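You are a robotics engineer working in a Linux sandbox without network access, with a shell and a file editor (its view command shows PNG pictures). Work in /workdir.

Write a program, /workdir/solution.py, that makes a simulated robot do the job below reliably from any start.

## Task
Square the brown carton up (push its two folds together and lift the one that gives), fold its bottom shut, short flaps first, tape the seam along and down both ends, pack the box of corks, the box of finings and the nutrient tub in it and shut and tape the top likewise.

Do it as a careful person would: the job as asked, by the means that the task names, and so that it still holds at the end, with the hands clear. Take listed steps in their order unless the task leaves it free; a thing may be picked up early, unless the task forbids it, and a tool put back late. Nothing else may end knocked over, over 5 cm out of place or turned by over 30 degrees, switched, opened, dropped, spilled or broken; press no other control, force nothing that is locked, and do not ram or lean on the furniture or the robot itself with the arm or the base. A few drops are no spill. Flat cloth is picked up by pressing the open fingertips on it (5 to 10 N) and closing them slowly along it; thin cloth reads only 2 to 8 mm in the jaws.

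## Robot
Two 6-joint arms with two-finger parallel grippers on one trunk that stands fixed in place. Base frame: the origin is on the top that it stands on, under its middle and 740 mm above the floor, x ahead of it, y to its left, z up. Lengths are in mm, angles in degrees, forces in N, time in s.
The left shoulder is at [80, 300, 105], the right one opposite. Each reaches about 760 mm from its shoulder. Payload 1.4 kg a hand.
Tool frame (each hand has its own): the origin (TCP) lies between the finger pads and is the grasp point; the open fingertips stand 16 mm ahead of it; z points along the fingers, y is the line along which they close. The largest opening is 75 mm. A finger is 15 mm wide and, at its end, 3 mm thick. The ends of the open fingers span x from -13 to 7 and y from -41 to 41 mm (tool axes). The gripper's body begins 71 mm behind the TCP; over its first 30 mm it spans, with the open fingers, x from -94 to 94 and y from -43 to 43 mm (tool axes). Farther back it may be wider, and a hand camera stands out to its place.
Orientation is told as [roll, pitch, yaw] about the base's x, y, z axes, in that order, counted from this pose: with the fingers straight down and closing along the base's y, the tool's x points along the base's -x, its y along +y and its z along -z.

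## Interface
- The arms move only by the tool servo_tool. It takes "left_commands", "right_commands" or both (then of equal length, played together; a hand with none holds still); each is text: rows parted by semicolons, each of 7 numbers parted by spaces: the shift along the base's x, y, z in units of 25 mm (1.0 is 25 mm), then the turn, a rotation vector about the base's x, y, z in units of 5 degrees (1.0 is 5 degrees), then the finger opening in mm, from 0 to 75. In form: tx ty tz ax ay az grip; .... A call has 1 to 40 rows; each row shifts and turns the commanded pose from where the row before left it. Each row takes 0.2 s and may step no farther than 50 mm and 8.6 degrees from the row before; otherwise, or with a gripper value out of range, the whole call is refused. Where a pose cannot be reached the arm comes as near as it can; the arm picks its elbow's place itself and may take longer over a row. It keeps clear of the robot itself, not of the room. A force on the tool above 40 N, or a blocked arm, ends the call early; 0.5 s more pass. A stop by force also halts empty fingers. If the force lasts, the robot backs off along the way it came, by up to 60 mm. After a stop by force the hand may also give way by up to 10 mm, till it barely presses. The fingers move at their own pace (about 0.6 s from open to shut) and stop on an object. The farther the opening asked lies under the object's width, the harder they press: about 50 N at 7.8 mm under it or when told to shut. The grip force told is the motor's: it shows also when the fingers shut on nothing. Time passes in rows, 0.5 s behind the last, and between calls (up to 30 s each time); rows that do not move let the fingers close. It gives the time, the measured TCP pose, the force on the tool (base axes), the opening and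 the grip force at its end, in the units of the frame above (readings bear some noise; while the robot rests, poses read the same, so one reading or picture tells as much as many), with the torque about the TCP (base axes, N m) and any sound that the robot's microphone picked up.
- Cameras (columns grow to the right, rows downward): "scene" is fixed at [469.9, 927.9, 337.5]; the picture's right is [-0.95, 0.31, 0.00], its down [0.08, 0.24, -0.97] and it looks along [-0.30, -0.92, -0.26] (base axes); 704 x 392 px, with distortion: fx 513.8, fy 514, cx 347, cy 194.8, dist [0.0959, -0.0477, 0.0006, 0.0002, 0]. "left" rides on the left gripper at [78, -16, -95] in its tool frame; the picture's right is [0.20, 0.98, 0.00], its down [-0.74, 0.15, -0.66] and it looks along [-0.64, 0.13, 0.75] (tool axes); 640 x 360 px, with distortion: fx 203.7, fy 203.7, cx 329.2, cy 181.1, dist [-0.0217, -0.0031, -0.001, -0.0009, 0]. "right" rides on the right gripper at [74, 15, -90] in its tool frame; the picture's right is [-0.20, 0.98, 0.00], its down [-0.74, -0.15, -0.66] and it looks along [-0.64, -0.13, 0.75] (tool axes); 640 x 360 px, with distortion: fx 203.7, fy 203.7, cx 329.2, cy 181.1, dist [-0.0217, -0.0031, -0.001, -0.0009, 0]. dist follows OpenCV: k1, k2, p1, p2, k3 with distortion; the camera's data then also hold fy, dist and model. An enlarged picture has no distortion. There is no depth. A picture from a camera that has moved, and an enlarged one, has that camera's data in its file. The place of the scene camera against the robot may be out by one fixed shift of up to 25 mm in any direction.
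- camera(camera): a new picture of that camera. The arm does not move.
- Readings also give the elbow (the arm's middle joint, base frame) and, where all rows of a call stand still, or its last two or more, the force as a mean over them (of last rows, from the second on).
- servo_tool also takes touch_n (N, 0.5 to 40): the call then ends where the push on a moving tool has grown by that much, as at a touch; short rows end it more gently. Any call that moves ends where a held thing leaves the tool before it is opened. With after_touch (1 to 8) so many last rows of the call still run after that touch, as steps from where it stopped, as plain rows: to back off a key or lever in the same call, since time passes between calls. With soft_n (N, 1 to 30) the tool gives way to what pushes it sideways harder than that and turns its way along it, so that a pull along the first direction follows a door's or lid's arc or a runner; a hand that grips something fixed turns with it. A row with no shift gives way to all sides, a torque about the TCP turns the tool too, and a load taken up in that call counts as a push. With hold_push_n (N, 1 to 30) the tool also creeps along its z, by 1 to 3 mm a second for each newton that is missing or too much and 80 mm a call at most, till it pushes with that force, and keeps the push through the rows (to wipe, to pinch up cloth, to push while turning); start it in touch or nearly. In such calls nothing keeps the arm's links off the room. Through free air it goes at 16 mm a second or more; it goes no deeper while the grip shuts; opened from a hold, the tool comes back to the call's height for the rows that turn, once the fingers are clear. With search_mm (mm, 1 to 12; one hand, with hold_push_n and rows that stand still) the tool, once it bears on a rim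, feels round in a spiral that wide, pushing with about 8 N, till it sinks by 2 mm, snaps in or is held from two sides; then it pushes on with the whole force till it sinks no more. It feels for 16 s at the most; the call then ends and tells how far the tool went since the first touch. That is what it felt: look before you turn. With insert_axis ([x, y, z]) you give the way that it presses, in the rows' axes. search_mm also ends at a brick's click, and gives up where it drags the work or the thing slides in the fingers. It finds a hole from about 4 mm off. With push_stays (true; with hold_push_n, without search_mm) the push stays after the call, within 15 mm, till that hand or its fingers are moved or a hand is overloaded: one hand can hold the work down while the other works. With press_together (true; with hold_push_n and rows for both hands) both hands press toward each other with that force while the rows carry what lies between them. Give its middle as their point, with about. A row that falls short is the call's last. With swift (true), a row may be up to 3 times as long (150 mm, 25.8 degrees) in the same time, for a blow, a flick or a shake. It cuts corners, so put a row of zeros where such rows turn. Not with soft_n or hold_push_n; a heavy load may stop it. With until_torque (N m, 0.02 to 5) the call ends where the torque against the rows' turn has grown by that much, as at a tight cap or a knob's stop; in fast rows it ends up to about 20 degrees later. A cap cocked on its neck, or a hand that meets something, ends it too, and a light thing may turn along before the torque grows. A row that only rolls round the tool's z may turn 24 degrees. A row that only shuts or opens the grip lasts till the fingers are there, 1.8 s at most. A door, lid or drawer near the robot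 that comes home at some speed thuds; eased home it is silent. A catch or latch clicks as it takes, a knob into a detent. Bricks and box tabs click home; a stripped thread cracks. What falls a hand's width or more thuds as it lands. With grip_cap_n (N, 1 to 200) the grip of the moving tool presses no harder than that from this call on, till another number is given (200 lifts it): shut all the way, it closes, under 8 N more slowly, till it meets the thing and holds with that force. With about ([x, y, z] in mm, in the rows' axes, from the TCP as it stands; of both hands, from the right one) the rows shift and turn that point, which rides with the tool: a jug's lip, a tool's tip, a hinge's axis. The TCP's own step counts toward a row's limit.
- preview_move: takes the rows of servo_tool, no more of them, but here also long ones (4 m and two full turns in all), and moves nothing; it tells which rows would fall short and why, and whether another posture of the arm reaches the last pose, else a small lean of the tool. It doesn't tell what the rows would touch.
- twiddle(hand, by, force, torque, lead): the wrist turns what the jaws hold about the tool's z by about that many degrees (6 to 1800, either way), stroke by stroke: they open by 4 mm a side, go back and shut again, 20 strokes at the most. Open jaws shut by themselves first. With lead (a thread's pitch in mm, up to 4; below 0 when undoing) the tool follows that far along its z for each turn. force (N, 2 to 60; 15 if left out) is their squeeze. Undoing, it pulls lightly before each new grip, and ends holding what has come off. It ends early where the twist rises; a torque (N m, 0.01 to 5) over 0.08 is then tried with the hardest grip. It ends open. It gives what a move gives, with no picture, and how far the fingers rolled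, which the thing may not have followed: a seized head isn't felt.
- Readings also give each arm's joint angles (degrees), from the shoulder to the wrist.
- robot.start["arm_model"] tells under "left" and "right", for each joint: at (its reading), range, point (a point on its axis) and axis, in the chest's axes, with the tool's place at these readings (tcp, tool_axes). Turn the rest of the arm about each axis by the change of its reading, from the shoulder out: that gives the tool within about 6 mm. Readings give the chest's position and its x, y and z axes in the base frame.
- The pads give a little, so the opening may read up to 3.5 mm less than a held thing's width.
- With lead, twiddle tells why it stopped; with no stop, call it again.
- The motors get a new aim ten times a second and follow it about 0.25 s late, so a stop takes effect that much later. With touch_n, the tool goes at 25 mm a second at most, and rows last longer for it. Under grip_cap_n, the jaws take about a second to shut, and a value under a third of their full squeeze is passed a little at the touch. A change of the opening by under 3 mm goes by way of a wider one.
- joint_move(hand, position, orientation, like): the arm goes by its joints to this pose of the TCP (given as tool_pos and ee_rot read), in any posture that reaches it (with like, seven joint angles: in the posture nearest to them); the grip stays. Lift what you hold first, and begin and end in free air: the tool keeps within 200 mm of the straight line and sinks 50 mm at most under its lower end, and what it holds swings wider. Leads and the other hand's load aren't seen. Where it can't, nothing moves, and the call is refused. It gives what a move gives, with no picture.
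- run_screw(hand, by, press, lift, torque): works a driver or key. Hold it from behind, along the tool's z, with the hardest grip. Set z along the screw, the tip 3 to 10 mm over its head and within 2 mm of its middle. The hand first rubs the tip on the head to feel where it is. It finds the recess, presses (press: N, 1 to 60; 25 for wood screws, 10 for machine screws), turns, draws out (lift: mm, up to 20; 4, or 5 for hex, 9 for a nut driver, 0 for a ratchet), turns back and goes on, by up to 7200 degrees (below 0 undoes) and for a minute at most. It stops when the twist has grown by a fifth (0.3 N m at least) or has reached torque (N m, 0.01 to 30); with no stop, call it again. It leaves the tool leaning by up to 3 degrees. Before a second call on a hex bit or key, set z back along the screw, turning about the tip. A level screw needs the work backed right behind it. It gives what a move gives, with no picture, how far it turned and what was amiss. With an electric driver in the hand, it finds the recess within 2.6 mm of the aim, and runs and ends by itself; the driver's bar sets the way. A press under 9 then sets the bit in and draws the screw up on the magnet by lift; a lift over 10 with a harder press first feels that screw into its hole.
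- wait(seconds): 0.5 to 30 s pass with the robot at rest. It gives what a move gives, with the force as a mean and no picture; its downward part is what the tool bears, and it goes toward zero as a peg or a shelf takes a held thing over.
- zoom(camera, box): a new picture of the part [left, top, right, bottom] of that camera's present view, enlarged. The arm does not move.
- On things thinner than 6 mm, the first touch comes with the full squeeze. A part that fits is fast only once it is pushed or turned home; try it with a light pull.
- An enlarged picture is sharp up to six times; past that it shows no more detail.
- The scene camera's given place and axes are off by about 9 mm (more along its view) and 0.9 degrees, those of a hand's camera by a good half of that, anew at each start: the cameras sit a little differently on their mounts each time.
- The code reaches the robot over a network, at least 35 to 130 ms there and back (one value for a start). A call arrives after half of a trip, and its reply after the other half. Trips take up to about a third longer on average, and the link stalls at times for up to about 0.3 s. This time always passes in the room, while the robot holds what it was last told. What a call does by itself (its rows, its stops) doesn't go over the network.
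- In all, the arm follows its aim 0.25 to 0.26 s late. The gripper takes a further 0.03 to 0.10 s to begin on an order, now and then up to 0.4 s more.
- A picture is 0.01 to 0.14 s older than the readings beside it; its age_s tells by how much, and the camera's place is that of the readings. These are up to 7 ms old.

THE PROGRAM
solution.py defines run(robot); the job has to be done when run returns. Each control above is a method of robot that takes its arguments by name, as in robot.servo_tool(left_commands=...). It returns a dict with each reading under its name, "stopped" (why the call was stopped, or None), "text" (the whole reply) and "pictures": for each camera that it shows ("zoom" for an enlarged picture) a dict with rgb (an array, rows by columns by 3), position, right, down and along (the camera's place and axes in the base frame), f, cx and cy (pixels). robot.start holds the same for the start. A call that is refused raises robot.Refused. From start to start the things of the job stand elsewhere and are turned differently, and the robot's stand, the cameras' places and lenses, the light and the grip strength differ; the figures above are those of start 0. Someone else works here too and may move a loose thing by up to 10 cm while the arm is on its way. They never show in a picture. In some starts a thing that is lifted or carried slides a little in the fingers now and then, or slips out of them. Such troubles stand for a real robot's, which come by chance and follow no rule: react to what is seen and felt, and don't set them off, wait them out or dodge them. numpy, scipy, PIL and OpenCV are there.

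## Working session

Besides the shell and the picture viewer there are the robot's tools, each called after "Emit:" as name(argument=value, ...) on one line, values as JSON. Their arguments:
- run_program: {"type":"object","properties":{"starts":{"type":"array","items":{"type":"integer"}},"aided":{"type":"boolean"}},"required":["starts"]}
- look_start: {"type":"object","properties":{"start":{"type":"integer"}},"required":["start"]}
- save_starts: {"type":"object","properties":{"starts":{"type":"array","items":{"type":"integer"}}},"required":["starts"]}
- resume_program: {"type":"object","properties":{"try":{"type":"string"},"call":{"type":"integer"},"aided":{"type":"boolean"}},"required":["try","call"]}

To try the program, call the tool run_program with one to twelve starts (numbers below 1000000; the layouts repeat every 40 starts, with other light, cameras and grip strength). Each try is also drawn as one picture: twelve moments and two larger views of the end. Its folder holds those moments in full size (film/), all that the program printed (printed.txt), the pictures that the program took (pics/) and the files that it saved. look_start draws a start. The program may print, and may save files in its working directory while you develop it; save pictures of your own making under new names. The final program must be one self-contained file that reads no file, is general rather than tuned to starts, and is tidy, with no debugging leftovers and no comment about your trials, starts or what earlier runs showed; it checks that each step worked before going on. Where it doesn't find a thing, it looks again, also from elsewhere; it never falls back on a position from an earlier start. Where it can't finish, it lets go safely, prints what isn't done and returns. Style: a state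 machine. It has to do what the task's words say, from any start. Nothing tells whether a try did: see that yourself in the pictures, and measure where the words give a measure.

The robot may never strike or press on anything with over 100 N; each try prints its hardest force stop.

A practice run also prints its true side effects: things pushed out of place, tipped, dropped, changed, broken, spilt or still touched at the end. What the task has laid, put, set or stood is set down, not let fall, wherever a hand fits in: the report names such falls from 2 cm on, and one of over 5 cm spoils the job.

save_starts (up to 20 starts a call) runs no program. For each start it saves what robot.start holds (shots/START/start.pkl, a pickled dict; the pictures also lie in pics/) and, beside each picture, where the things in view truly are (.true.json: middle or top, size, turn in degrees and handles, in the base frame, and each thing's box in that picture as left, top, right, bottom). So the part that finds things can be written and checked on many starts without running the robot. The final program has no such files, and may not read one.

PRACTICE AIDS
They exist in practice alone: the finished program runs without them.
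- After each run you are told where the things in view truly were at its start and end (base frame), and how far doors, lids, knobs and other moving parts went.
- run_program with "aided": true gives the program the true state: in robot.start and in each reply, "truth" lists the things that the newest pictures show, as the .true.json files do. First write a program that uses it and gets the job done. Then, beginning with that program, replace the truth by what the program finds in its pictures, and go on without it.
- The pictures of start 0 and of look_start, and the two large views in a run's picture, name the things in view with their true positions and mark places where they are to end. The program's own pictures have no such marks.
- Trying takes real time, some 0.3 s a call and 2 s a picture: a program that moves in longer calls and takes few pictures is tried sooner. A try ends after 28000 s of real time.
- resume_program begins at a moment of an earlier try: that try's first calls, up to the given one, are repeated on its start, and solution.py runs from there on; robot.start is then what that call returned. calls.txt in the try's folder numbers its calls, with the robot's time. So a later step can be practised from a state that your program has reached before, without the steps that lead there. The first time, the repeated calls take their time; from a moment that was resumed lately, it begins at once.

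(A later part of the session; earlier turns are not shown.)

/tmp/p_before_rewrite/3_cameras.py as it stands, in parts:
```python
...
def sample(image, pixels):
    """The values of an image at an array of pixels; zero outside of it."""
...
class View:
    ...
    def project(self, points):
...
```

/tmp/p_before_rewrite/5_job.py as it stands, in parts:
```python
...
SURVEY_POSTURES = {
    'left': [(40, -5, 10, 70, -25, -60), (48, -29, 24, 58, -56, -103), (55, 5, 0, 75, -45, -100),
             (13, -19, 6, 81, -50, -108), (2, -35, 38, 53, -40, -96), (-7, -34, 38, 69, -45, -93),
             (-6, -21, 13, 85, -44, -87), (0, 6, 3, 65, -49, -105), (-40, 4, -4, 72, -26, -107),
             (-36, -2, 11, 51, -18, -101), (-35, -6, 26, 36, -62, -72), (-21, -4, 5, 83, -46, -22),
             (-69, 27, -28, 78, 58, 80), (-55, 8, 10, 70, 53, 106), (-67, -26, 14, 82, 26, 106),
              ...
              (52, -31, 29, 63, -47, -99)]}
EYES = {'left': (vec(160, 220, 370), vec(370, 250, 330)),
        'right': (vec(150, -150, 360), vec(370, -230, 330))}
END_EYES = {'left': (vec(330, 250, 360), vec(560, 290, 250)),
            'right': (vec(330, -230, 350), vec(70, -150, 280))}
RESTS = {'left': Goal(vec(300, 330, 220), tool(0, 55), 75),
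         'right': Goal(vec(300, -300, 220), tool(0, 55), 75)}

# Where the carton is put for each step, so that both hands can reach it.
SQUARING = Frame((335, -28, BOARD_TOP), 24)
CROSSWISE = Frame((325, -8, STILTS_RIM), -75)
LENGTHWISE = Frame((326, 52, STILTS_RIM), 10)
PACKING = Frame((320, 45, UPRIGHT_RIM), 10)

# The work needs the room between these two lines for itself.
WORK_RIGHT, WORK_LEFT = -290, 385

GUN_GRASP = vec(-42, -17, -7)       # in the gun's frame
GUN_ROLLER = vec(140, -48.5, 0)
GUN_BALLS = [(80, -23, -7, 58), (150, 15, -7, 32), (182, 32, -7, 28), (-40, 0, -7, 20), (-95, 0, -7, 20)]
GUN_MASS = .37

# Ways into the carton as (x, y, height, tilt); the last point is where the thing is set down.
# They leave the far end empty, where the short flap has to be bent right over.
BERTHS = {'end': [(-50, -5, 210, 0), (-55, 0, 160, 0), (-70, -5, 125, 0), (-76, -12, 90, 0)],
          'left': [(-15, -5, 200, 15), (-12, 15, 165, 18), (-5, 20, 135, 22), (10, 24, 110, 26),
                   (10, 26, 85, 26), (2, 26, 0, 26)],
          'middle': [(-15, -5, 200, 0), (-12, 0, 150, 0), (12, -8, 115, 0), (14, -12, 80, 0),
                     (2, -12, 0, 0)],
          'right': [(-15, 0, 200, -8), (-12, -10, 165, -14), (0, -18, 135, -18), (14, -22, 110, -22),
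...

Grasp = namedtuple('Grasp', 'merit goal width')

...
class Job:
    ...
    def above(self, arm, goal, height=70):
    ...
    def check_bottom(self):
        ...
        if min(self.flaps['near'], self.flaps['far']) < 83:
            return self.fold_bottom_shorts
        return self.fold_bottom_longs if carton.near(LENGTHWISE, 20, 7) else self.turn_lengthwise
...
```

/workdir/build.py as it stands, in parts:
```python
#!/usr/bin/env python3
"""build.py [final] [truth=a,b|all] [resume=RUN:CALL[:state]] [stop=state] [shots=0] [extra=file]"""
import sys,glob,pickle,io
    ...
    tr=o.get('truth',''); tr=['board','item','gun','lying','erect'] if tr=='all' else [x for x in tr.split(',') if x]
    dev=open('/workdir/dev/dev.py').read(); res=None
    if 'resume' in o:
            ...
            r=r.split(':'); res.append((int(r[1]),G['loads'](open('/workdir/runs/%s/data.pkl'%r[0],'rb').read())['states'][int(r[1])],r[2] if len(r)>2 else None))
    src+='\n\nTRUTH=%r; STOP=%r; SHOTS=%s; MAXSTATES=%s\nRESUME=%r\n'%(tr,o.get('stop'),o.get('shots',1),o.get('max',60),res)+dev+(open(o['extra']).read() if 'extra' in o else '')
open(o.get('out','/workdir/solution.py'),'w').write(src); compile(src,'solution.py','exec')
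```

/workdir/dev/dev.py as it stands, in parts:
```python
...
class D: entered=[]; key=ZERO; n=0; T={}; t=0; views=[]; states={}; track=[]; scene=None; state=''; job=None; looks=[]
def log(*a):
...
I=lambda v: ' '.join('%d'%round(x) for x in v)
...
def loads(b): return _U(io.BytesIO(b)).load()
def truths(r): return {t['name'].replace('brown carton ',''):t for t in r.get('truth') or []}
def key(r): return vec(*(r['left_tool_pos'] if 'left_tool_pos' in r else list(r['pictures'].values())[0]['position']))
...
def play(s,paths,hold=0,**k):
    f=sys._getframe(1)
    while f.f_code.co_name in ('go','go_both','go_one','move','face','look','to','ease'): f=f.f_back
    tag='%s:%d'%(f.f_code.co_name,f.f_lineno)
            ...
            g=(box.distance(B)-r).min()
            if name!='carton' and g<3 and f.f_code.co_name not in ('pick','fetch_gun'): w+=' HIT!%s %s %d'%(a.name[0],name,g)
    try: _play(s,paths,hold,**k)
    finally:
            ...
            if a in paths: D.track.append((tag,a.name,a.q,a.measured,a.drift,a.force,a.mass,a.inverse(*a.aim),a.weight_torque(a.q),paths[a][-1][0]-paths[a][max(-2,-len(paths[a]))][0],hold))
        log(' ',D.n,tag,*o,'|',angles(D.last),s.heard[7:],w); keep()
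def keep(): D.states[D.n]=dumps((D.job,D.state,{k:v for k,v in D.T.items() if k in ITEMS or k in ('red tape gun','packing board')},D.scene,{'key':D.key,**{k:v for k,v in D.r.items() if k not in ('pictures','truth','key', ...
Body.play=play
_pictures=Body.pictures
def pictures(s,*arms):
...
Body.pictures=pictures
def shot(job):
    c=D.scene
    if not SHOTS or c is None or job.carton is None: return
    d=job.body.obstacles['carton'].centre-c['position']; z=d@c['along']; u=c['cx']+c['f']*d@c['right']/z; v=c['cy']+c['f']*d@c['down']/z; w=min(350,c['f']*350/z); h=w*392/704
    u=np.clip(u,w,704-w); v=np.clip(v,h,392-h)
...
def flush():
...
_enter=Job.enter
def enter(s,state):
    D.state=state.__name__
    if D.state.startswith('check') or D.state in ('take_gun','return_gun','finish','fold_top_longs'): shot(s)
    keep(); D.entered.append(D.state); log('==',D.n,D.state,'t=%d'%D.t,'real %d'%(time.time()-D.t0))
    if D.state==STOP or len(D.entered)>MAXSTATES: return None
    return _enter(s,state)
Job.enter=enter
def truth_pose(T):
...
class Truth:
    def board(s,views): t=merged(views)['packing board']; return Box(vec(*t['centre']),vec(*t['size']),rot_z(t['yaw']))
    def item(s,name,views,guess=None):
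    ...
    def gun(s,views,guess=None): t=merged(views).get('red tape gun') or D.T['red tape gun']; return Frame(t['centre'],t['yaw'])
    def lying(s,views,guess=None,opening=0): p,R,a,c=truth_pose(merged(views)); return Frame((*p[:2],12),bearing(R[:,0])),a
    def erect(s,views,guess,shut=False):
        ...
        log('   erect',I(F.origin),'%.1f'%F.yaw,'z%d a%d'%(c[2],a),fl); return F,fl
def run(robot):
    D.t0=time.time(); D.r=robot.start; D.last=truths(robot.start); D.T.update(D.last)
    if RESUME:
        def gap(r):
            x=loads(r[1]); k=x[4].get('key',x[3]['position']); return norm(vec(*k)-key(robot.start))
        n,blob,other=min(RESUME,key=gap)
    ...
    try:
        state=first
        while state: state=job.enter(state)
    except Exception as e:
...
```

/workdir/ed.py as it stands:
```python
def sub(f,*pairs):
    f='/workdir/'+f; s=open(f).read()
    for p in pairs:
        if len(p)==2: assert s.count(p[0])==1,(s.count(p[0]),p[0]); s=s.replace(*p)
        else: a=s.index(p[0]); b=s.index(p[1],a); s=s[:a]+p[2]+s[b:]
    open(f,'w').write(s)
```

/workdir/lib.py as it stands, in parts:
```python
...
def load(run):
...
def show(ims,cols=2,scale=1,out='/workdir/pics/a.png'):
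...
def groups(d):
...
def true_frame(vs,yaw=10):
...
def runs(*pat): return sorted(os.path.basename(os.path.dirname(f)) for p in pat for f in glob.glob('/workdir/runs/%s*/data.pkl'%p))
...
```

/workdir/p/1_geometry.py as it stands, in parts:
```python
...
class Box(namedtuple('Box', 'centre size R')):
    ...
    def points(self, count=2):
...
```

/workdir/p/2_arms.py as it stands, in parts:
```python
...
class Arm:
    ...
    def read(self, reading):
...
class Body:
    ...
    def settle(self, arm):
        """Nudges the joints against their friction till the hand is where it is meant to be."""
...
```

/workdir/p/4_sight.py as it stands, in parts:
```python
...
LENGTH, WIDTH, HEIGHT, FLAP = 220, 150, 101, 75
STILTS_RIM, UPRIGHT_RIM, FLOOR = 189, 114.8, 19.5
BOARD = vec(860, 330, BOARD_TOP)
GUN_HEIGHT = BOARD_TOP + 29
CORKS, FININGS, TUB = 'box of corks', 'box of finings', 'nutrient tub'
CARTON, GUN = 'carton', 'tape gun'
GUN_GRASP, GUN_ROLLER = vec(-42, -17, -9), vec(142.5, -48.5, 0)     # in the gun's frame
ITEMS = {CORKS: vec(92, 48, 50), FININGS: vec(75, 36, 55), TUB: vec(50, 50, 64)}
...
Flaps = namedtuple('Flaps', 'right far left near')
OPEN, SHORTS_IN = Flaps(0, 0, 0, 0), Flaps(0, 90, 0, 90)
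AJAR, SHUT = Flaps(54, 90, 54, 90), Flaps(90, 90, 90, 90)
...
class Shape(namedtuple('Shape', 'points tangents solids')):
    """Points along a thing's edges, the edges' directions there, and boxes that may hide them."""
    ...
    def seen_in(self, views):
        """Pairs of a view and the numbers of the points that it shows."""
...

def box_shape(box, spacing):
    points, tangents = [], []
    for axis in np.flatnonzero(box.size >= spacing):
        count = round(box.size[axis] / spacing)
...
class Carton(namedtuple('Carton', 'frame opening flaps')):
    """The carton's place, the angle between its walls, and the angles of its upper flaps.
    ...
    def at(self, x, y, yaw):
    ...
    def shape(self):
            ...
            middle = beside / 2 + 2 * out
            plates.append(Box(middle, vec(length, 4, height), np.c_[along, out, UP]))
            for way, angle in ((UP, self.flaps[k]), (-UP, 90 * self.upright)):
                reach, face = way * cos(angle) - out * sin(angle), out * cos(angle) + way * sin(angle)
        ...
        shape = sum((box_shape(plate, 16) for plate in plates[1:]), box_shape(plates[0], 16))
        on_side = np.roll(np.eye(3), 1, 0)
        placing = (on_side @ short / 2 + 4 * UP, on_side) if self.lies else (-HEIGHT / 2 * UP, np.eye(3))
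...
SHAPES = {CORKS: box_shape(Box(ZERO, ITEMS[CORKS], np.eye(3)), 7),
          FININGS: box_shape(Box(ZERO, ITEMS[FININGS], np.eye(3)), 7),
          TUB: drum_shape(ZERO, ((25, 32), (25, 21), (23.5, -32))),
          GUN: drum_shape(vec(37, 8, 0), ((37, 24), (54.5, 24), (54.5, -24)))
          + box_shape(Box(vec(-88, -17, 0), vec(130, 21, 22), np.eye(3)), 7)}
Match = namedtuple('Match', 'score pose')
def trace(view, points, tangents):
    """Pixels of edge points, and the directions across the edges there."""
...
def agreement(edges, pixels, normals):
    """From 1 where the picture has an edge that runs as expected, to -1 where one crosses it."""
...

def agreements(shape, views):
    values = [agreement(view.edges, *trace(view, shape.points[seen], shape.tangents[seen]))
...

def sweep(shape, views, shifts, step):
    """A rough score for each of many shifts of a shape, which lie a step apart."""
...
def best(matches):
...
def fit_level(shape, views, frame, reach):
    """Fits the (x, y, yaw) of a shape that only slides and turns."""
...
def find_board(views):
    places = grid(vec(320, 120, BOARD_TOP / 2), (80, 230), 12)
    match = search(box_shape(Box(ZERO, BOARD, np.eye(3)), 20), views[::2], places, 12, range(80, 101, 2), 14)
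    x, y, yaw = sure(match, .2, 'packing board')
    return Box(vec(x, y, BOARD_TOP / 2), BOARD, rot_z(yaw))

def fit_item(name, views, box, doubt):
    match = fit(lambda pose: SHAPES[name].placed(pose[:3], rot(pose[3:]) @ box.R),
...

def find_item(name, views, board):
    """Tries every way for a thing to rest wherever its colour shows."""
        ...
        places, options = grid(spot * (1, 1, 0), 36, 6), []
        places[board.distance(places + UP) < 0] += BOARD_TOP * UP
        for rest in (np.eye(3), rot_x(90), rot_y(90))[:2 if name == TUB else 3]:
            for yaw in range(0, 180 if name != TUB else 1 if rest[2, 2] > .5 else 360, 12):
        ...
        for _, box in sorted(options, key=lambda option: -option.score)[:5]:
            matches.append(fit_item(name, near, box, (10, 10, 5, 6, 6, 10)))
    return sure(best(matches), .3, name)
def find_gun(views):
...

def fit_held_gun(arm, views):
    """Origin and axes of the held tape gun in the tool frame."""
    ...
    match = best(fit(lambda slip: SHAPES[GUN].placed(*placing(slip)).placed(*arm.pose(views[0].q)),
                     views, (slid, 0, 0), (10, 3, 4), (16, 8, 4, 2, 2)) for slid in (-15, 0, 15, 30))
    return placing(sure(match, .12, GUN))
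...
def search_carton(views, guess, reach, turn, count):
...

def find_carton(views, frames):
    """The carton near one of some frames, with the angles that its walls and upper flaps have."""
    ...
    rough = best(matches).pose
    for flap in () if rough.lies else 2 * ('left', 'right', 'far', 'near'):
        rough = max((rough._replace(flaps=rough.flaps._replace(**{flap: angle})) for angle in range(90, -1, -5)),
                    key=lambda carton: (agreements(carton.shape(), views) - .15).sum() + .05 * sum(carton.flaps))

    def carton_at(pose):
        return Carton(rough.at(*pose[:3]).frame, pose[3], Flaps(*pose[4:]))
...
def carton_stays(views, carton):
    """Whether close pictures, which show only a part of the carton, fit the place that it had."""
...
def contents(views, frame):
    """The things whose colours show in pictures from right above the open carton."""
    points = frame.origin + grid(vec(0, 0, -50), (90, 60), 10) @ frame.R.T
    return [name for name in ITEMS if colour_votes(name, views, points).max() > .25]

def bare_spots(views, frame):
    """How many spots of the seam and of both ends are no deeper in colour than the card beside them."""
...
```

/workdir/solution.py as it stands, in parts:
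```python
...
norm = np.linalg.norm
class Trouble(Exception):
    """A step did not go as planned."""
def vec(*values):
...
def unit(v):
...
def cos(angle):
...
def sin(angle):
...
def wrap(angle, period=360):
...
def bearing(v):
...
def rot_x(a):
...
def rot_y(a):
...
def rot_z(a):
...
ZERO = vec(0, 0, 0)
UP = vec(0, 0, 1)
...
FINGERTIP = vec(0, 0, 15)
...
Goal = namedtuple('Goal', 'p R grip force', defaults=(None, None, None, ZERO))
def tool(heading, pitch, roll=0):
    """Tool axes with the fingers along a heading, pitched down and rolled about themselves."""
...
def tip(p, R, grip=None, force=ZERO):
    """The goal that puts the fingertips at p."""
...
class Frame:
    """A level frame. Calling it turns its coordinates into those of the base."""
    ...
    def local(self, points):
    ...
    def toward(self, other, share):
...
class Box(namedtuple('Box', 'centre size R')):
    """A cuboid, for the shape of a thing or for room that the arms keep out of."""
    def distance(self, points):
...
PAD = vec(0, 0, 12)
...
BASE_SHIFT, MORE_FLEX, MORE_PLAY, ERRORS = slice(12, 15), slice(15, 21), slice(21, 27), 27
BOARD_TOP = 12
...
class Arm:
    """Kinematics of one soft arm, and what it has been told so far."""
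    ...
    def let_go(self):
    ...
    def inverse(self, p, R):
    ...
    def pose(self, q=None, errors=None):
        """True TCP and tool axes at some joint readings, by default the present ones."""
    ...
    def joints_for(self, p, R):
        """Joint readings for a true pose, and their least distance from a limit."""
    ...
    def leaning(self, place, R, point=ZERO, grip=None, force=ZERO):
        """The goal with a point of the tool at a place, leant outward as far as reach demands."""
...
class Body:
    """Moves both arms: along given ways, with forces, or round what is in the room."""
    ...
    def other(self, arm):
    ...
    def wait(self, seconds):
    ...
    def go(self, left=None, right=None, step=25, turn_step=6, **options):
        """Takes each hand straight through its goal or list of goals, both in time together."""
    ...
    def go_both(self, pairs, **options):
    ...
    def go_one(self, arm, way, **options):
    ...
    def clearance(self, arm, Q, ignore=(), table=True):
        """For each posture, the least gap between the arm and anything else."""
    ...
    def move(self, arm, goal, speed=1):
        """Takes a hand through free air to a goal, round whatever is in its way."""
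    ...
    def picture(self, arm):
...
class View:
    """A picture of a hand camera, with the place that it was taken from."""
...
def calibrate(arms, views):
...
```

```bash
cd /workdir && cat > t.py <<'E'
from ed import sub
sub('p/4_sight.py',
("def box_shape(box, spacing):\n    points, tangents = [], []\n    for axis in np.flatnonzero(box.size >= spacing):","def box_shape(box, spacing, axes=(0, 1, 2)):\n    points, tangents = [], []\n    for axis in axes:"),
("box_shape(Box(ZERO, BOARD, np.eye(3)), 20), views[::2], places, 12, range(80, 101, 2), 14)","box_shape(Box(ZERO, BOARD, np.eye(3)), 20, (0, 1)), views[::2], places, 12, range(80, 101, 2), 14)"),
("            plates.append(Box(middle, vec(length, 4, height), np.c_[along, out, UP]))\n","        on_side =",'''            plates.append(box_shape(Box(middle, vec(length, 4, height), np.c_[along, out, UP]), 16, (0, 2)))
            for way, angle in ((UP, self.flaps[k]), (-UP, 90 * self.upright)):
                reach, face = way * cos(angle) - out * sin(angle), out * cos(angle) + way * sin(angle)
                flap = Box(middle + (height * way + FLAP * reach) / 2, vec(length - 3, 4, FLAP),
                           np.c_[along, face, reach])
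                # The sides of a short flap always run along other edges, so they tell nothing.
                plates.append(box_shape(flap, 16, (0,) if k % 2 and not self.lies else (0, 2)))
        shape = sum(plates[1:], plates[0])
'''),
("(10, 3, 4), (16, 8, 4, 2, 2)","(10, 3, 1.5), (16, 8, 4, 2, 2)"),
("points).max() > .25]","points).max() > .2]"))
E
python3 t.py; export OMP_NUM_THREADS=1; python3 ev2.py c,s,g 057_start{125,256,307,356,84} 052_start{1,3} | sed -E 's/ l\([^)]*\) [0-9.]+ [0-9]s//g; s/ [0-9]s//g'
```

```text
1    b(4 1|-0.5|2 1 1 1|1) 0.40 b(4 -1|-0.7|2 2 1 1|1) 0.41 b(3 -2|0.2|1 1 1 -1|-1) 0.45
3    b(2 0|-0.6|2 1 0 4|2) 0.31 b(3 -1|-1.1|3 2 1 1|1) 0.36 b(2 0|0.1|0 2 2 -2|-1) 0.36
34   b(3 -1|-0.1|2 3 0 1|1) 0.41 b(4 -1|-0.2|2 2 1 1|1) 0.39 b(2 -1|0.5|1 2 1 0|-1) 0.46
125  drag 0 square_up 1 stand_up 0 b(4 -1|-0.8|1 3 -1 0|0) 0.41 fold_bott 0 b(4 -1|-1.0|3 1 0 0|0) 0.45 turn_leng 0 b(3 -2|0.1|2 1 1 -1|0) 0.48 fold_bott 0 u(2 -1|0.3|2 -92 0 0|1) 0.43 gun(177 31 -7) 0.38 gun(178 31 -8) 0.39 t(3 -2|0.1|7 0 -10 0|0) 0.43 bare0 turn_over 0 u(1 -1|0.3|1 0 0 2|3) 0.41 pack 0 0 25 58 pack 0 63 27 56 pack 0 63 43 62 u(2 -1|-0.0|1 2 0 1|3) 0.40 fold_top ALARM0 u(4 0|0.1|2 -89 -1 0|3) 0.58 gun(175 31 -8) 0.41 gun(177 31 -6) 0.39 t(3 0|0.1|-12 0 -14 0|3) 0.48 bare0
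256  drag 0 square_up 0 stand_up 0 b(4 0|-0.3|2 2 1 2|0) 0.35 fold_bott 0 b(4 0|-0.3|2 1 1 -1|1) 0.37 turn_leng 0 b(2 -1|0.2|1 2 1 0|-1) 0.43 fold_bott 0 u(2 -1|0.9|2 -84 -1 0|1) 0.44 gun(176 31 -8) 0.36 gun(177 31 -11) 0.47 t(3 -1|0.2|6 0 -8 0|0) 0.42 bare0 turn_over 0 u(3 0|-0.1|2 2 0 -1|3) 0.41 pack 0 0 32 44 pack 0 63 33 0 pack 0 63 55 59 u(3 -1|0.5|1 2 0 0|2) 0.41 fold_top 0 u(2 0|0.8|1 -87 -1 -87|2) 0.57 gun(176 31 -8) 0.35 gun(186 31 -5) 0.40
307  drag 0 drag 0 square_up 1 stand_up 1 b(3 -1|-0.4|2 3 1 1|0) 0.41 fold_bott 0 b(4 0|-1.1|3 1 -1 0|1) 0.46 turn_leng 0 b(3 -1|-0.0|2 2 1 -1|-1) 0.41 fold_bott 0 u(2 -1|0.1|2 -89 0 0|1) 0.42 gun(173 31 -7) 0.30 gun(175 31 -11) 0.29 t(2 0|0.1|-5 0 -2 0|0) 0.42 bare0 turn_over 0 u(2 0|-0.1|1 1 1 1|3) 0.44 pack 0 0 13 58 pack 0 63 27 21 pack 0 63 31 49 u(3 0|0.0|1 2 1 1|2) 0.41 fold_top ALARM0 u(3 -1|0.2|2 0 0 -87|1) 0.53 gun(175 31 -11) 0.35 gun(175 31 -11) 0.28 t(3 0|0.2|0 0 -15 0|2) 0.50 bare0
356  drag 0 square_up 1 stand_up 0 b(3 1|-0.4|3 1 0 2|1) 0.40 fold_bott 0 b(4 0|-1.0|3 -91 0 -35|0) 0.41 turn_leng 0 b(3 -1|-0.3|1 2 1 -3|0) 0.41 fold_bott 0 u(2 0|0.6|2 0 -1 0|1) 0.43 gun(179 31 -7) 0.36 gun(180 31 -10) 0.39 t(3 -1|0.2|-6 0 -6 0|0) 0.41 bare0 turn_over 0 u(3 0|0.2|1 1 0 0|3) 0.40 pack 0 0 14 47 pack 0 63 14 63 pack 0 63 45 52 u(2 0|0.5|1 1 0 85|3) 0.41 fold_top 0 u(2 0|0.3|2 0 -2 -86|2) 0.53 gun(176 31 -6) 0.38 gun(179 31 -10) 0.37 t(3 -1|0.3|-1 0 -14 0|3) 0.50 bare0
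84   drag 0 square_up 0 stand_up 0 b(3 -1|-0.2|1 3 0 0|1) 0.39 fold_bott 0 b(4 0|-0.9|2 2 -1 0|0) 0.40 turn_leng 0 b(3 -1|0.6|2 2 0 0|-1) 0.40 fold_bott 0 u(1 -1|0.9|2 0 0 0|1) 0.38 gun(176 31 -6) 0.37 gun(178 31 -10) 0.32 t(3 -1|0.5|-1 0 -9 0|0) 0.41 bare0 turn_over 0 u(2 -1|0.3|2 2 0 0|2) 0.37 pack 0 0 19 62 pack 0 63 24 41 pack 0 63 38 63 u(1 -1|0.2|1 1 1 3|4) 0.37 fold_top 0 u(1 -1|0.4|2 0 -1 0|3) 0.53 gun(178 31 -7) 0.36 gun(180 31 -10) 0.27 t(3 -1|0.4|-16 0 -14 0|3) 0.50 bare0
```

```bash
cd /workdir && export OMP_NUM_THREADS=1 && cat >> lib.py <<'E'
def draw(shape,views):
    o=[]
    for v in views:
        im=v.rgb.copy()
        for _,sn in shape.seen_in([v]):
            for u in v.project(shape.points[sn]): cv2.circle(im,tuple(int(round(x)) for x in u),1,(0,255,255),-1)
        o.append(im)
    return o
E
cat > t.py <<'E'
exec(open('/workdir/lib.py').read())
d=load('057_start356'); G=[g for g in groups(d) if g[0].state in('check_bottom','check_upright')]
ims=[]
for g,fl in ((G[1],SHORTS_IN),(G[4],OPEN)):
    C=find_carton(g,[true_frame(g)])._replace(flaps=fl)
    for f in ('far','near'):
        print(f,[('%d:%.0f/%d'%(a,(x-.15).sum(),len(x))) for a in range(0,91,15) for x in [agreements(C._replace(flaps=fl._replace(**{f:a})).shape(),g)]])
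    ims+=draw(C.shape(),g)
show(ims,2,.9)
E
python3 t.py
```

```text
far ['0:190/963', '15:197/956', '30:180/917', '45:189/921', '60:178/938', '75:185/947', '90:187/1005']
near ['0:192/993', '15:188/953', '30:187/931', '45:187/925', '60:193/940', '75:190/951', '90:187/1005']
far ['0:225/928', '15:177/902', '30:179/872', '45:183/870', '60:183/860', '75:174/844', '90:180/862']
near ['0:225/928', '15:206/924', '30:212/909', '45:218/896', '60:220/870', '75:217/862', '90:222/886']
```

View /workdir/pics/a.png

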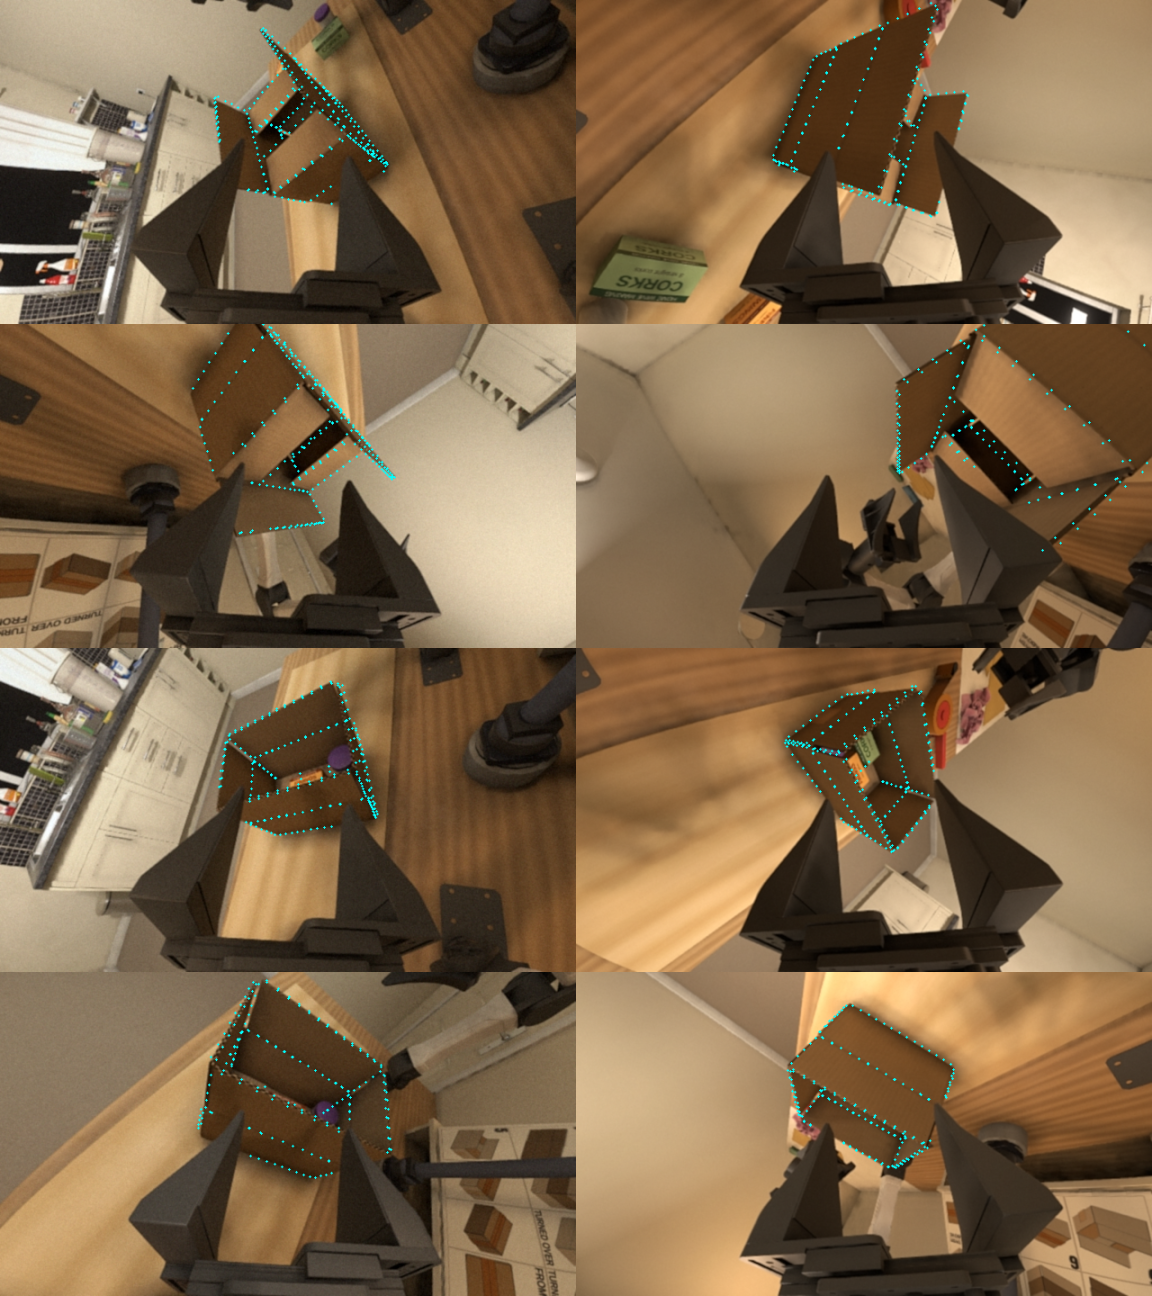

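```bash
cd /workdir && cat > t.py <<'E'
from ed import sub
sub('p/4_sight.py',
("def agreements(shape, views):","def sweep",'''def agreements(shape, views, slack=0):
    """The agreement of each point in sight, at its best within some pixels across its edge."""
    values = [np.zeros(10)]
    for view, seen in shape.seen_in(views):
        pixels, normals = trace(view, shape.points[seen], shape.tangents[seen])
        beside = pixels + np.arange(-slack, slack + 1)[:, None, None] * normals
        values.append(agreement(view.edges, beside, normals).max(0))
    return np.concatenate(values)


'''),
("    for flap in () if rough.lies","    def carton_at",'''    for flap in () if rough.lies else 2 * ('left', 'right', 'far', 'near'):
        rough = find_flap(views, rough, flap)

'''),
("def find_carton(views",'''def find_flap(views, carton, flap):
    """The carton with one flap at the angle where its outer edges show best."""
    options = [carton._replace(flaps=carton.flaps._replace(**{flap: angle})) for angle in range(90, -1, -3)]
    shapes = [option.shape() for option in options]
    outer = norm(shapes[0].points - shapes[-1].points, axis=1) > 60
    evidence = [(agreements(Shape(points[outer], tangents[outer], solids), views, 2) - .3).sum()
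                for points, tangents, solids in shapes]
    return options[np.argmax(evidence)]


def find_carton(views'''))
E
python3 t.py; export OMP_NUM_THREADS=1; python3 ev2.py c 057_start{125,256,307,356,84} 052_start{1,3} | sed -E 's/ l\([^)]*\) [0-9.]+ [0-9]s//g; s/ [0-9]s//g'
```

```text
1    b(4 0|-0.5|2 2 1 1|1) 0.39 b(4 -1|-0.7|2 2 1 1|1) 0.41 b(3 -2|0.2|1 1 1 -86|-1) 0.41
3    b(2 0|-0.6|2 1 0 3|2) 0.31 b(3 -1|-1.0|3 2 1 1|1) 0.36 b(2 0|-0.0|0 -53 2 -76|-1) 0.31
34   b(3 -1|-0.1|2 3 0 1|1) 0.41 b(4 -1|-0.2|2 2 1 1|1) 0.39 b(2 -1|0.5|1 2 1 0|-1) 0.46
125  b(4 -1|-0.7|1 3 -1 0|0) 0.42 b(4 -1|-1.0|3 1 0 -1|0) 0.45 b(3 -2|0.1|2 0 1 -23|0) 0.46 u(2 -1|0.3|1 0 0 -42|1) 0.39 t(3 -2|0.0|-13 0 -10 0|0) 0.40 bare0 u(2 -1|0.3|1 0 0 1|3) 0.42 u(3 -1|-0.1|1 2 0 1|3) 0.41 u(0 -1|0.2|1 0 -3 -89|3) 0.54 t(3 0|0.1|-18 0 -14 -86|3) 0.47 bare0
256  b(4 0|-0.3|2 3 0 2|0) 0.36 b(4 0|-0.3|3 1 1 -62|1) 0.36 b(2 -1|0.1|1 -63 1 -39|-1) 0.38 u(1 -1|0.9|0 0 -4 -42|1) 0.41 t(3 -2|0.2|-14 0 -6 1|0) 0.41 bare0 u(3 0|-0.1|2 2 0 -1|3) 0.41 u(3 -1|0.5|1 2 0 0|2) 0.41 u(2 0|0.7|1 0 -4 -84|2) 0.53
307  b(3 -2|-0.4|1 3 1 1|0) 0.41 b(4 -1|-1.1|3 1 -1 -92|1) 0.43 b(3 -1|-0.2|3 -48 1 -78|-1) 0.36 u(2 -1|0.2|1 -89 0 -40|1) 0.39 t(2 -1|-0.0|-14 1 -2 1|0) 0.42 bare0 u(2 0|-0.1|1 1 1 2|3) 0.44 u(3 1|-0.0|1 2 1 1|2) 0.41 u(4 0|0.3|0 0 -2 -84|1) 0.49 t(3 0|0.2|-17 0 -15 -84|2) 0.46 bare0
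356  b(3 1|-0.4|3 1 0 2|1) 0.40 b(5 0|-0.9|3 -91 0 -62|0) 0.39 b(4 -1|-0.4|1 -61 1 -32|0) 0.36 u(0 0|1.0|1 -69 -4 -41|2) 0.42 t(3 -1|0.1|-9 0 -6 0|0) 0.40 bare0 u(3 0|0.2|1 2 0 0|3) 0.40 u(2 0|0.4|1 1 1 -1|3) 0.40 u(1 0|0.4|2 -84 -5 -82|3) 0.47 t(3 -1|0.4|-16 0 -14 -74|3) 0.45 bare0
84   b(3 -1|-0.2|1 4 0 0|1) 0.39 b(4 0|-0.8|2 2 -1 -50|0) 0.39 b(3 -1|0.6|2 1 0 -85|0) 0.39 u(-1 -1|1.1|3 -68 0 -39|2) 0.35 t(3 -1|0.5|-12 0 -6 0|0) 0.40 bare0 u(2 -1|0.3|2 2 0 0|2) 0.37 u(1 -1|0.2|1 1 1 2|4) 0.36 u(0 -1|0.5|2 0 -3 -88|2) 0.49 t(3 -1|0.6|-16 0 -13 -89|3) 0.47 bare0
```

```bash
cd /workdir && export OMP_NUM_THREADS=1 && cat > t.py <<'E'
exec(open('/workdir/lib.py').read()); cv2.setNumThreads(1)
AN=np.arange(90,-1,-3)
def one(r):
    o=[]
    for g in groups(load(r)):
        s=g[0].state
        if s not in('check_bottom','check_upright') and not(s=='take_gun' and len(g)==3): continue
        g=g[:2] if s=='take_gun' else g; F,fl=Truth().erect(g,true_frame(g)); up=Flaps(*[fl.get(k,90) for k in Flaps._fields])
        C=search_carton(g,Carton(F,90,up),0,0,1).pose
        for k,f in enumerate(Flaps._fields):
            if s=='take_gun' and k%2: continue
            E=[]
            for a in AN:
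                S=C._replace(flaps=up._replace(**{f:a})).shape(); x0=agreements(S,g); x1=agreements(S,g,1); b=S.solids[3*k+1]
                P=b.centre+vec(*itertools.product(np.linspace(-.42,.42,14),(-.5,.5),np.linspace(-.36,.36,14)))*b.size@b.R.T
                e=np.concatenate([np.zeros(0)]+[norm(sample(v.edges,v.project(P[sn])),axis=1) for v,sn in Shape(P,P,S.solids).seen_in(g)])
                E.append((x0.sum(),x1.sum(),len(x0),e.sum(),(e**2).sum(),len(e)))
            o.append((r[9:]+s[5:8]+f,up[k],np.array(E)))
    return o
from multiprocessing import Pool
O=sum(Pool(2).map(one,runs('057','052')),[]); pickle.dump(O,open('/tmp/fl.pkl','wb'))
E
python3 t.py; cat > t2.py <<'E'
import pickle,numpy as np,itertools
O=pickle.load(open('/tmp/fl.pkl','rb')); AN=np.arange(90,-1,-3); R=[]
for sl,b,w,q,b2 in itertools.product((0,1),(0,.05,.1,.15,.2),(0,.25,.5,1,2),(3,4),(0,.05,.1,.2)):
    M=[]
    for n,a,E in O:
        e=E[:,sl]-b*E[:,2]-w*(E[:,q]-b2*E[:,5]); M.append(e[abs(AN-a)<=5].max()-e[abs(AN-a)>9].max())
    M=np.array(M); R.append((np.sort(M)[:5].mean(),sl,b,w,q,b2,np.sort(M)[:5].round(),O[M.argmin()][0]))
R.sort(key=lambda r:-r[0])
for r in R[:12]+[r for r in R if r[3]==0][:1]: print(r)
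E
python3 t2.py
```

```text
Traceback (most recent call last):
  File "/workdir/t2.py", line 6, in <module>
    e=E[:,sl]-b*E[:,2]-w*(E[:,q]-b2*E[:,5]); M.append(e[abs(AN-a)<=5].max()-e[abs(AN-a)>9].max())
                                                      ~~~~~~~~~~~~~~~~~~~^^
ValueError: zero-size array to reduction operation maximum which has no identity
```

```bash
cd /workdir && sed -i 's/for n,a,E in O:/for n,a,E in O:\n        a=min(max(a,0),90)/' t2.py && python3 t2.py; python3 -c "
import pickle
print([(n,a) for n,a,E in pickle.load(open('/tmp/fl.pkl','rb')) if a>92 or a<-3 or 5<a<85])"
```

```text
(np.float64(12.104543663548895), 1, 0.1, 0.5, 4, 0.1, array([ 8., 12., 13., 13., 15.]), '356_bonear')
(np.float64(11.984285528043733), 1, 0.15, 0.5, 4, 0.1, array([ 7., 11., 13., 15., 15.]), '356_bonear')
(np.float64(11.816647126656232), 1, 0.05, 0.5, 4, 0.05, array([10., 10., 11., 14., 14.]), '356_upnear')
(np.float64(11.7745436635489), 1, 0.05, 0.5, 4, 0.1, array([ 9., 10., 11., 14., 15.]), '356_bonear')
(np.float64(11.7528664533175), 1, 0, 1, 4, 0.1, array([11., 11., 11., 13., 13.]), '307_upnear')
(np.float64(11.696890491472345), 1, 0.1, 0.5, 3, 0.2, array([ 9., 10., 11., 13., 15.]), '356_bonear')
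(np.float64(11.693942688833328), 1, 0.15, 0.5, 3, 0.2, array([ 8., 11., 11., 14., 15.]), '356_bonear')
(np.float64(11.55664712665623), 1, 0, 0.5, 4, 0.05, array([ 9., 12., 12., 12., 13.]), '256gunleft')
(np.float64(11.405383906972952), 1, 0.1, 0.5, 4, 0.05, array([ 8., 10., 11., 13., 15.]), '356_upnear')
(np.float64(11.02256446439011), 1, 0, 0.5, 4, 0, array([ 7.,  8., 12., 14., 14.]), '356_upnear')
(np.float64(10.872866453317494), 1, 0.05, 1, 4, 0.1, array([ 9., 10., 10., 11., 13.]), '307_upnear')
(np.float64(10.804384456794093), 1, 0.2, 0.5, 4, 0.1, array([ 6.,  9., 11., 13., 14.]), '356_bonear')
(np.float64(4.552710358734055), 1, 0.15, 0, 3, 0, array([-1.,  3.,  6.,  7.,  8.]), '84_bonear')
[('356_bofar', 94.5), ('356_bonear', 95.2)]
```

```bash
cd /workdir && cat > t.py <<'E'
from ed import sub
sub('p/4_sight.py',
("def find_flap(views","def find_carton(views",'''def flap_evidence(views, carton, flap):
    """The carton's edges should show, and none should on the face of the flap."""
    shape = carton.shape()
    plate = shape.solids[3 * Flaps._fields.index(flap) + 1]
    spread = np.linspace(-.4, .4, 14)
    face = plate.centre + vec(*itertools.product(spread, (-.5, .5), spread)) * plate.size @ plate.R.T
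    clutter = sum((norm(sample(view.edges, view.project(face[seen])), axis=1)**2 - .08).sum()
                  for view, seen in shape._replace(points=face).seen_in(views))
    return (agreements(shape, views, 1) - .08).sum() - .5 * clutter


'''),
("        rough = find_flap(views, rough, flap)\n",'''        options = [rough._replace(flaps=rough.flaps._replace(**{flap: angle})) for angle in range(105, -1, -3)]
        rough = max(options, key=partial(flap_evidence, views, flap=flap))
'''))
E
python3 t.py; export OMP_NUM_THREADS=1; (python3 ev2.py c 057_start{125,256,307,356,84} 052_start{1,3} | sed -E 's/ l\([^)]*\) [0-9.]+ [0-9]s//g' > /tmp/ev2.txt 2>&1 &) ; sleep 5
python3 - <<'E'
s=open('/workdir/p/5_job.py').read()
head=s[:s.index("EYES = {")]
berths=s[s.index("# Ways into the carton"):s.index("Grasp = namedtuple")]
open('/workdir/p/5_job.py','w').write(head+'''EYES = {'left': (vec(160, 220, 370), vec(370, 250, 330)),
        'right': (vec(150, -150, 360), vec(370, -230, 330))}
END_EYES = {'left': (vec(330, 250, 360), vec(560, 290, 250)),
            'right': (vec(330, -230, 350), vec(70, -150, 280))}
SIDE_EYES = {'left': (vec(420, 360, 270), vec(330, 560, 280), vec(200, 480, 320)),
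             'right': (vec(420, -330, 260), vec(420, -150, 290), vec(210, -140, 330))}
RESTS = {'left': Goal(vec(300, 330, 220), tool(0, 55), 75),
         'right': Goal(vec(300, -300, 220), tool(0, 55), 75)}

# Where the carton is put for each step, so that both hands can reach it.
SQUARING = Frame((347, -28, BOARD_TOP), 23)
CROSSWISE = Frame((328, -8, STILTS_RIM), -75)
LENGTHWISE = Frame((329, 52, STILTS_RIM), 10)
PACKING = Frame((322, 45, UPRIGHT_RIM), 10)

# The work needs the room between these two lines for itself.
WORK_RIGHT, WORK_LEFT = -290, 425

GUN_BALLS = [(80, -23, -7, 58), (150, 15, -7, 32), (182, 32, -7, 28), (-40, 0, -7, 20), (-95, 0, -7, 20)]
GUN_MASS, GUN_HANDLE = .37, 22
FOLDING = (0, 10, 20, 30, 40, 50, 60, 75, 88)

'''+berths+'''STEPS = ('squaring the carton up', 'folding the bottom shut', 'taping the bottom',
         *(f'packing the {name}' for name in ITEMS), 'folding the top shut', 'taping the top',
         'putting the tape gun back')
MOST_STATES, MOST_TROUBLES, MOST_TAPINGS = 170, 14, 3

Grasp = namedtuple('Grasp', 'merit goal width')


class Roller:
    """Steers the roller of the held tape gun in the frame of the shut carton's top."""

    def __init__(self, body, top):
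        self.body, self.arm, self.top = body, body.left, top
        self.trim = ZERO

    def goal(self, place, lean, force=ZERO):
        R = self.top.R @ rot_y(lean) @ tool(-90, 0)
        return Goal(self.top(*place) - R @ self.arm.contact, R, None, self.top.along(*force))

    def where(self):
        return self.top.local(self.arm.where(self.arm.contact))

    def to(self, x, z, lean, push=0, press=0, within=8):
        """Goes to a point of the seam's plane, and makes up for drag where it exerts no force."""
        free = vec(abs(push) < 1.5, 1, press < 1.5)
        for _ in range(4):
            self.body.go(left=self.goal(vec(x, 0, z) + self.trim, lean, vec(push, 0, -press)), step=5)
            miss = vec(x, 0, z) - self.where()
            self.trim = np.clip(self.trim + .6 * miss * free, -20, 20)
            if np.abs(miss * free).max() < within:
                break
        if np.abs(miss).max() > 25:
            raise Trouble('the roller of the tape gun does not follow the carton')
        return self.where()

    def ease(self, x, z, lean, press=0):
        """Takes the force off, and with it what has been added to make up for drag."""
        self.trim = self.trim * (0, 1, 0)
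        self.body.go(left=self.goal(vec(x, 0, z) + self.trim, lean, -press * UP), step=5)

    def find_wall(self, expected, touch):
        """Shifts the frame after a carton that has been felt off its place."""
        self.top = Frame(self.top(touch[0] - expected, 0, 0), self.top.yaw)


class Job:
    """A state machine: each state is a method that does its step and returns the next state."""

    def __init__(self, robot):
        self.body = Body(robot)
        self.left, self.right = self.body.arms
        self.to_do, self.troubles, self.alarmed = list(STEPS), 0, False
        self.survey_views, self.board = [], None
        self.items, self.in_hand, self.packed = {}, None, {}
        self.gun = self.gun_home = self.gun_place = self.gun_in_hand = self.roller = None
        self.carton = self.destination = None
        self.least_fold, self.bends, self.tapings = 84, 0, 0

    def run(self):
        state = self.survey
        for _ in range(MOST_STATES):
            state = self.enter(state)
            if not state or self.troubles > MOST_TROUBLES:
                break
        self.finish()

    def enter(self, state):
        try:
            return state()
        except Trouble as trouble:
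            print(f'{state.__name__}: {trouble}')
            self.troubles += 1
            return {self.survey: self.survey, self.take_gun: self.seek_gun}.get(state, self.recover)

    def tick_off(self, step):
        self.to_do = [other for other in self.to_do if other != step]

    def finish(self):
        for arm in self.body.arms:
            with contextlib.suppress(Trouble):
                self.free_hand(arm)
        print('Not done: ' + ', '.join(self.to_do) if self.to_do else 'The job is done.')

    # ---- Knowing where things are ----

    @property
    def frame(self):
        return self.carton.frame

    @property
    def upper_side(self):
        return 'top' if self.carton.upright else 'bottom'

    def note_item(self, name, box):
        self.items[name] = self.body.obstacles[name] = box

    def note_gun(self, gun):
        self.gun = gun
        self.body.obstacles[GUN] = Box(gun.origin, vec(308, 126, 58), gun.R)

    def note_carton(self, carton, destination=None):
        """While the carton is being moved, it may be at either end of its way."""
        self.carton, self.destination = carton, destination or carton
        self.body.obstacles.update({CARTON: carton.room(), 'destination': self.destination.room()})

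    def inspect(self, target, arms, eyes=EYES):
        """Pictures of a place from several sides; after each trouble the sides differ a little."""
        chance, views = np.random.default_rng(self.troubles), []
        for places in zip(*(eyes[arm.name] for arm in arms)):
            for arm, eye in zip(arms, places):
                with contextlib.suppress(Trouble):
                    self.body.face(arm, eye + chance.normal(0, min(25, 6 * self.troubles), 3), target)
            views += self.body.pictures(*arms)
        return views

    def roam(self, arm):
        """Pictures from all over the table."""
        body, views = self.body, []
        chance = np.random.default_rng(self.troubles)
        for q in SURVEY_POSTURES[arm.name]:
            q = vec(*q) + chance.uniform(-6, 6, 6) * (1, 0, 0, 0, 1, 1) * bool(self.troubles)
            with contextlib.suppress(Trouble):
                if not body.obstacles or body.clearance(arm, q)[0] > 25:
                    body.move(arm, Goal(*arm.pose(q), 75))
                    views += body.pictures(arm)
        return views

    def seek(self, find, arm, views):
        """Finds a thing in some pictures, or else in more from elsewhere."""
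        with contextlib.suppress(Trouble):
            return find(views)
        return find(views + self.roam(arm))

    def locate_carton(self, arms, eyes=EYES):
        frames = {self.frame, self.destination.frame}
        room = self.destination.room()
        views = self.inspect(room.centre if self.destination.lies else self.destination.frame(0, 0, -30), arms, eyes)
        self.note_carton(self.seek(partial(find_carton, frames=frames), self.left, views))
        return views

    def locate_gun(self):
        views = self.inspect(self.gun_place.origin, [self.left], SIDE_EYES)
        self.note_gun(self.seek(find_gun, self.left, views))

    def look_inside(self):
        return self.inspect(self.frame(-10, 0, -70), [self.right], {'right': [self.frame(-20, -15, 240)]})

    def confirm(self, in_place, name):
        """Ends a step whose last look before touching is amiss, unless the thing was just sought."""
        self.alarmed = not in_place and not self.alarmed
        if self.alarmed:
            raise Trouble(f'the {name} does not seem to be where it was')
        return in_place

    def approach_carton(self, left, right):
        for arm, goal in ((self.right, right), (self.left, left)):
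            self.body.move(arm, goal)
        self.confirm(carton_stays(self.body.pictures(*self.body.arms), self.carton), CARTON)

    def expect_arrival(self, arms, within, what):
        if any(norm(arm.where(arm.contact) - arm.p - arm.R @ arm.contact) > within for arm in arms):
            raise Trouble(what)

    def survey(self):
        views = self.survey_views = self.survey_views[-33:] + self.roam(self.left) + self.roam(self.right)
        if not calibrate(self.body.arms, views):
            raise Trouble('the pictures of the two hands do not agree')
        self.board = find_board(views)
        self.note_carton(find_flat(views))
        for name in ITEMS:
            self.note_item(name, find_item(views, name, [self.board]))
        self.note_gun(find_gun(views))
        x, y, z = self.gun.origin
        aside = min(WORK_LEFT, self.board.points()[:, 1].max() - 38)
        self.gun_home, self.gun_place = self.gun, Frame((x, max(y, aside), z), self.gun.yaw)
        return self.make_room

    # ---- Getting out of trouble ----

    def free_hand(self, arm):
        """Takes a hand away from what it touches, and sets down what it holds."""
        body = self.body
        if arm.held and arm.width < (GUN_HANDLE if arm is self.left else self.in_hand[1].size.min()) - 8:
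            arm.let_go()
        pinches = not arm.held and arm.grip == 0 and arm.width > 1
        here = Goal(*arm.pose(), min(75, arm.width + 25) if pinches else None)
        body.go_one(arm, here, hold=2)
        if body.clearance(arm, arm.q)[0] < 10:
            back = UP if arm.held else unit(UP - 2 * here.R[:, 2])
            body.go_one(arm, arm.leaning(here.p + (130 if arm.held else 75) * back, here.R), step=12)
        if arm.held and arm is self.left:
            self.lay_gun()
        elif arm.held:
            self.set_aside()
        arm.let_go()
        body.move(arm, RESTS[arm.name])

    def recover(self):
        self.body.wait(1)
        for arm in self.body.arms:
            self.free_hand(arm)
        return self.seek_all

    def seek_gun(self):
        self.body.wait(1)
        self.free_hand(self.left)
        self.locate_gun()
        return self.check_shut

    def seek_all(self):
        self.locate_carton(self.body.arms)
        self.locate_gun()
        views = self.inspect(vec(310, -230, 30), [self.right], SIDE_EYES) if self.items else []
        floors = [self.board]
        if self.items and self.carton.upright:
            views += self.look_inside()
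            floors.append(Box(self.frame(0, 0, FLOOR / 2 - UPRIGHT_RIM), vec(LENGTH, WIDTH, FLOOR), self.frame.R))
        for name in list(self.items):
            self.note_item(name, self.seek(partial(find_item, name=name, floors=floors), self.right, views))
            if self.carton.upright and self.carton.room().distance(self.items[name].centre) < -10:
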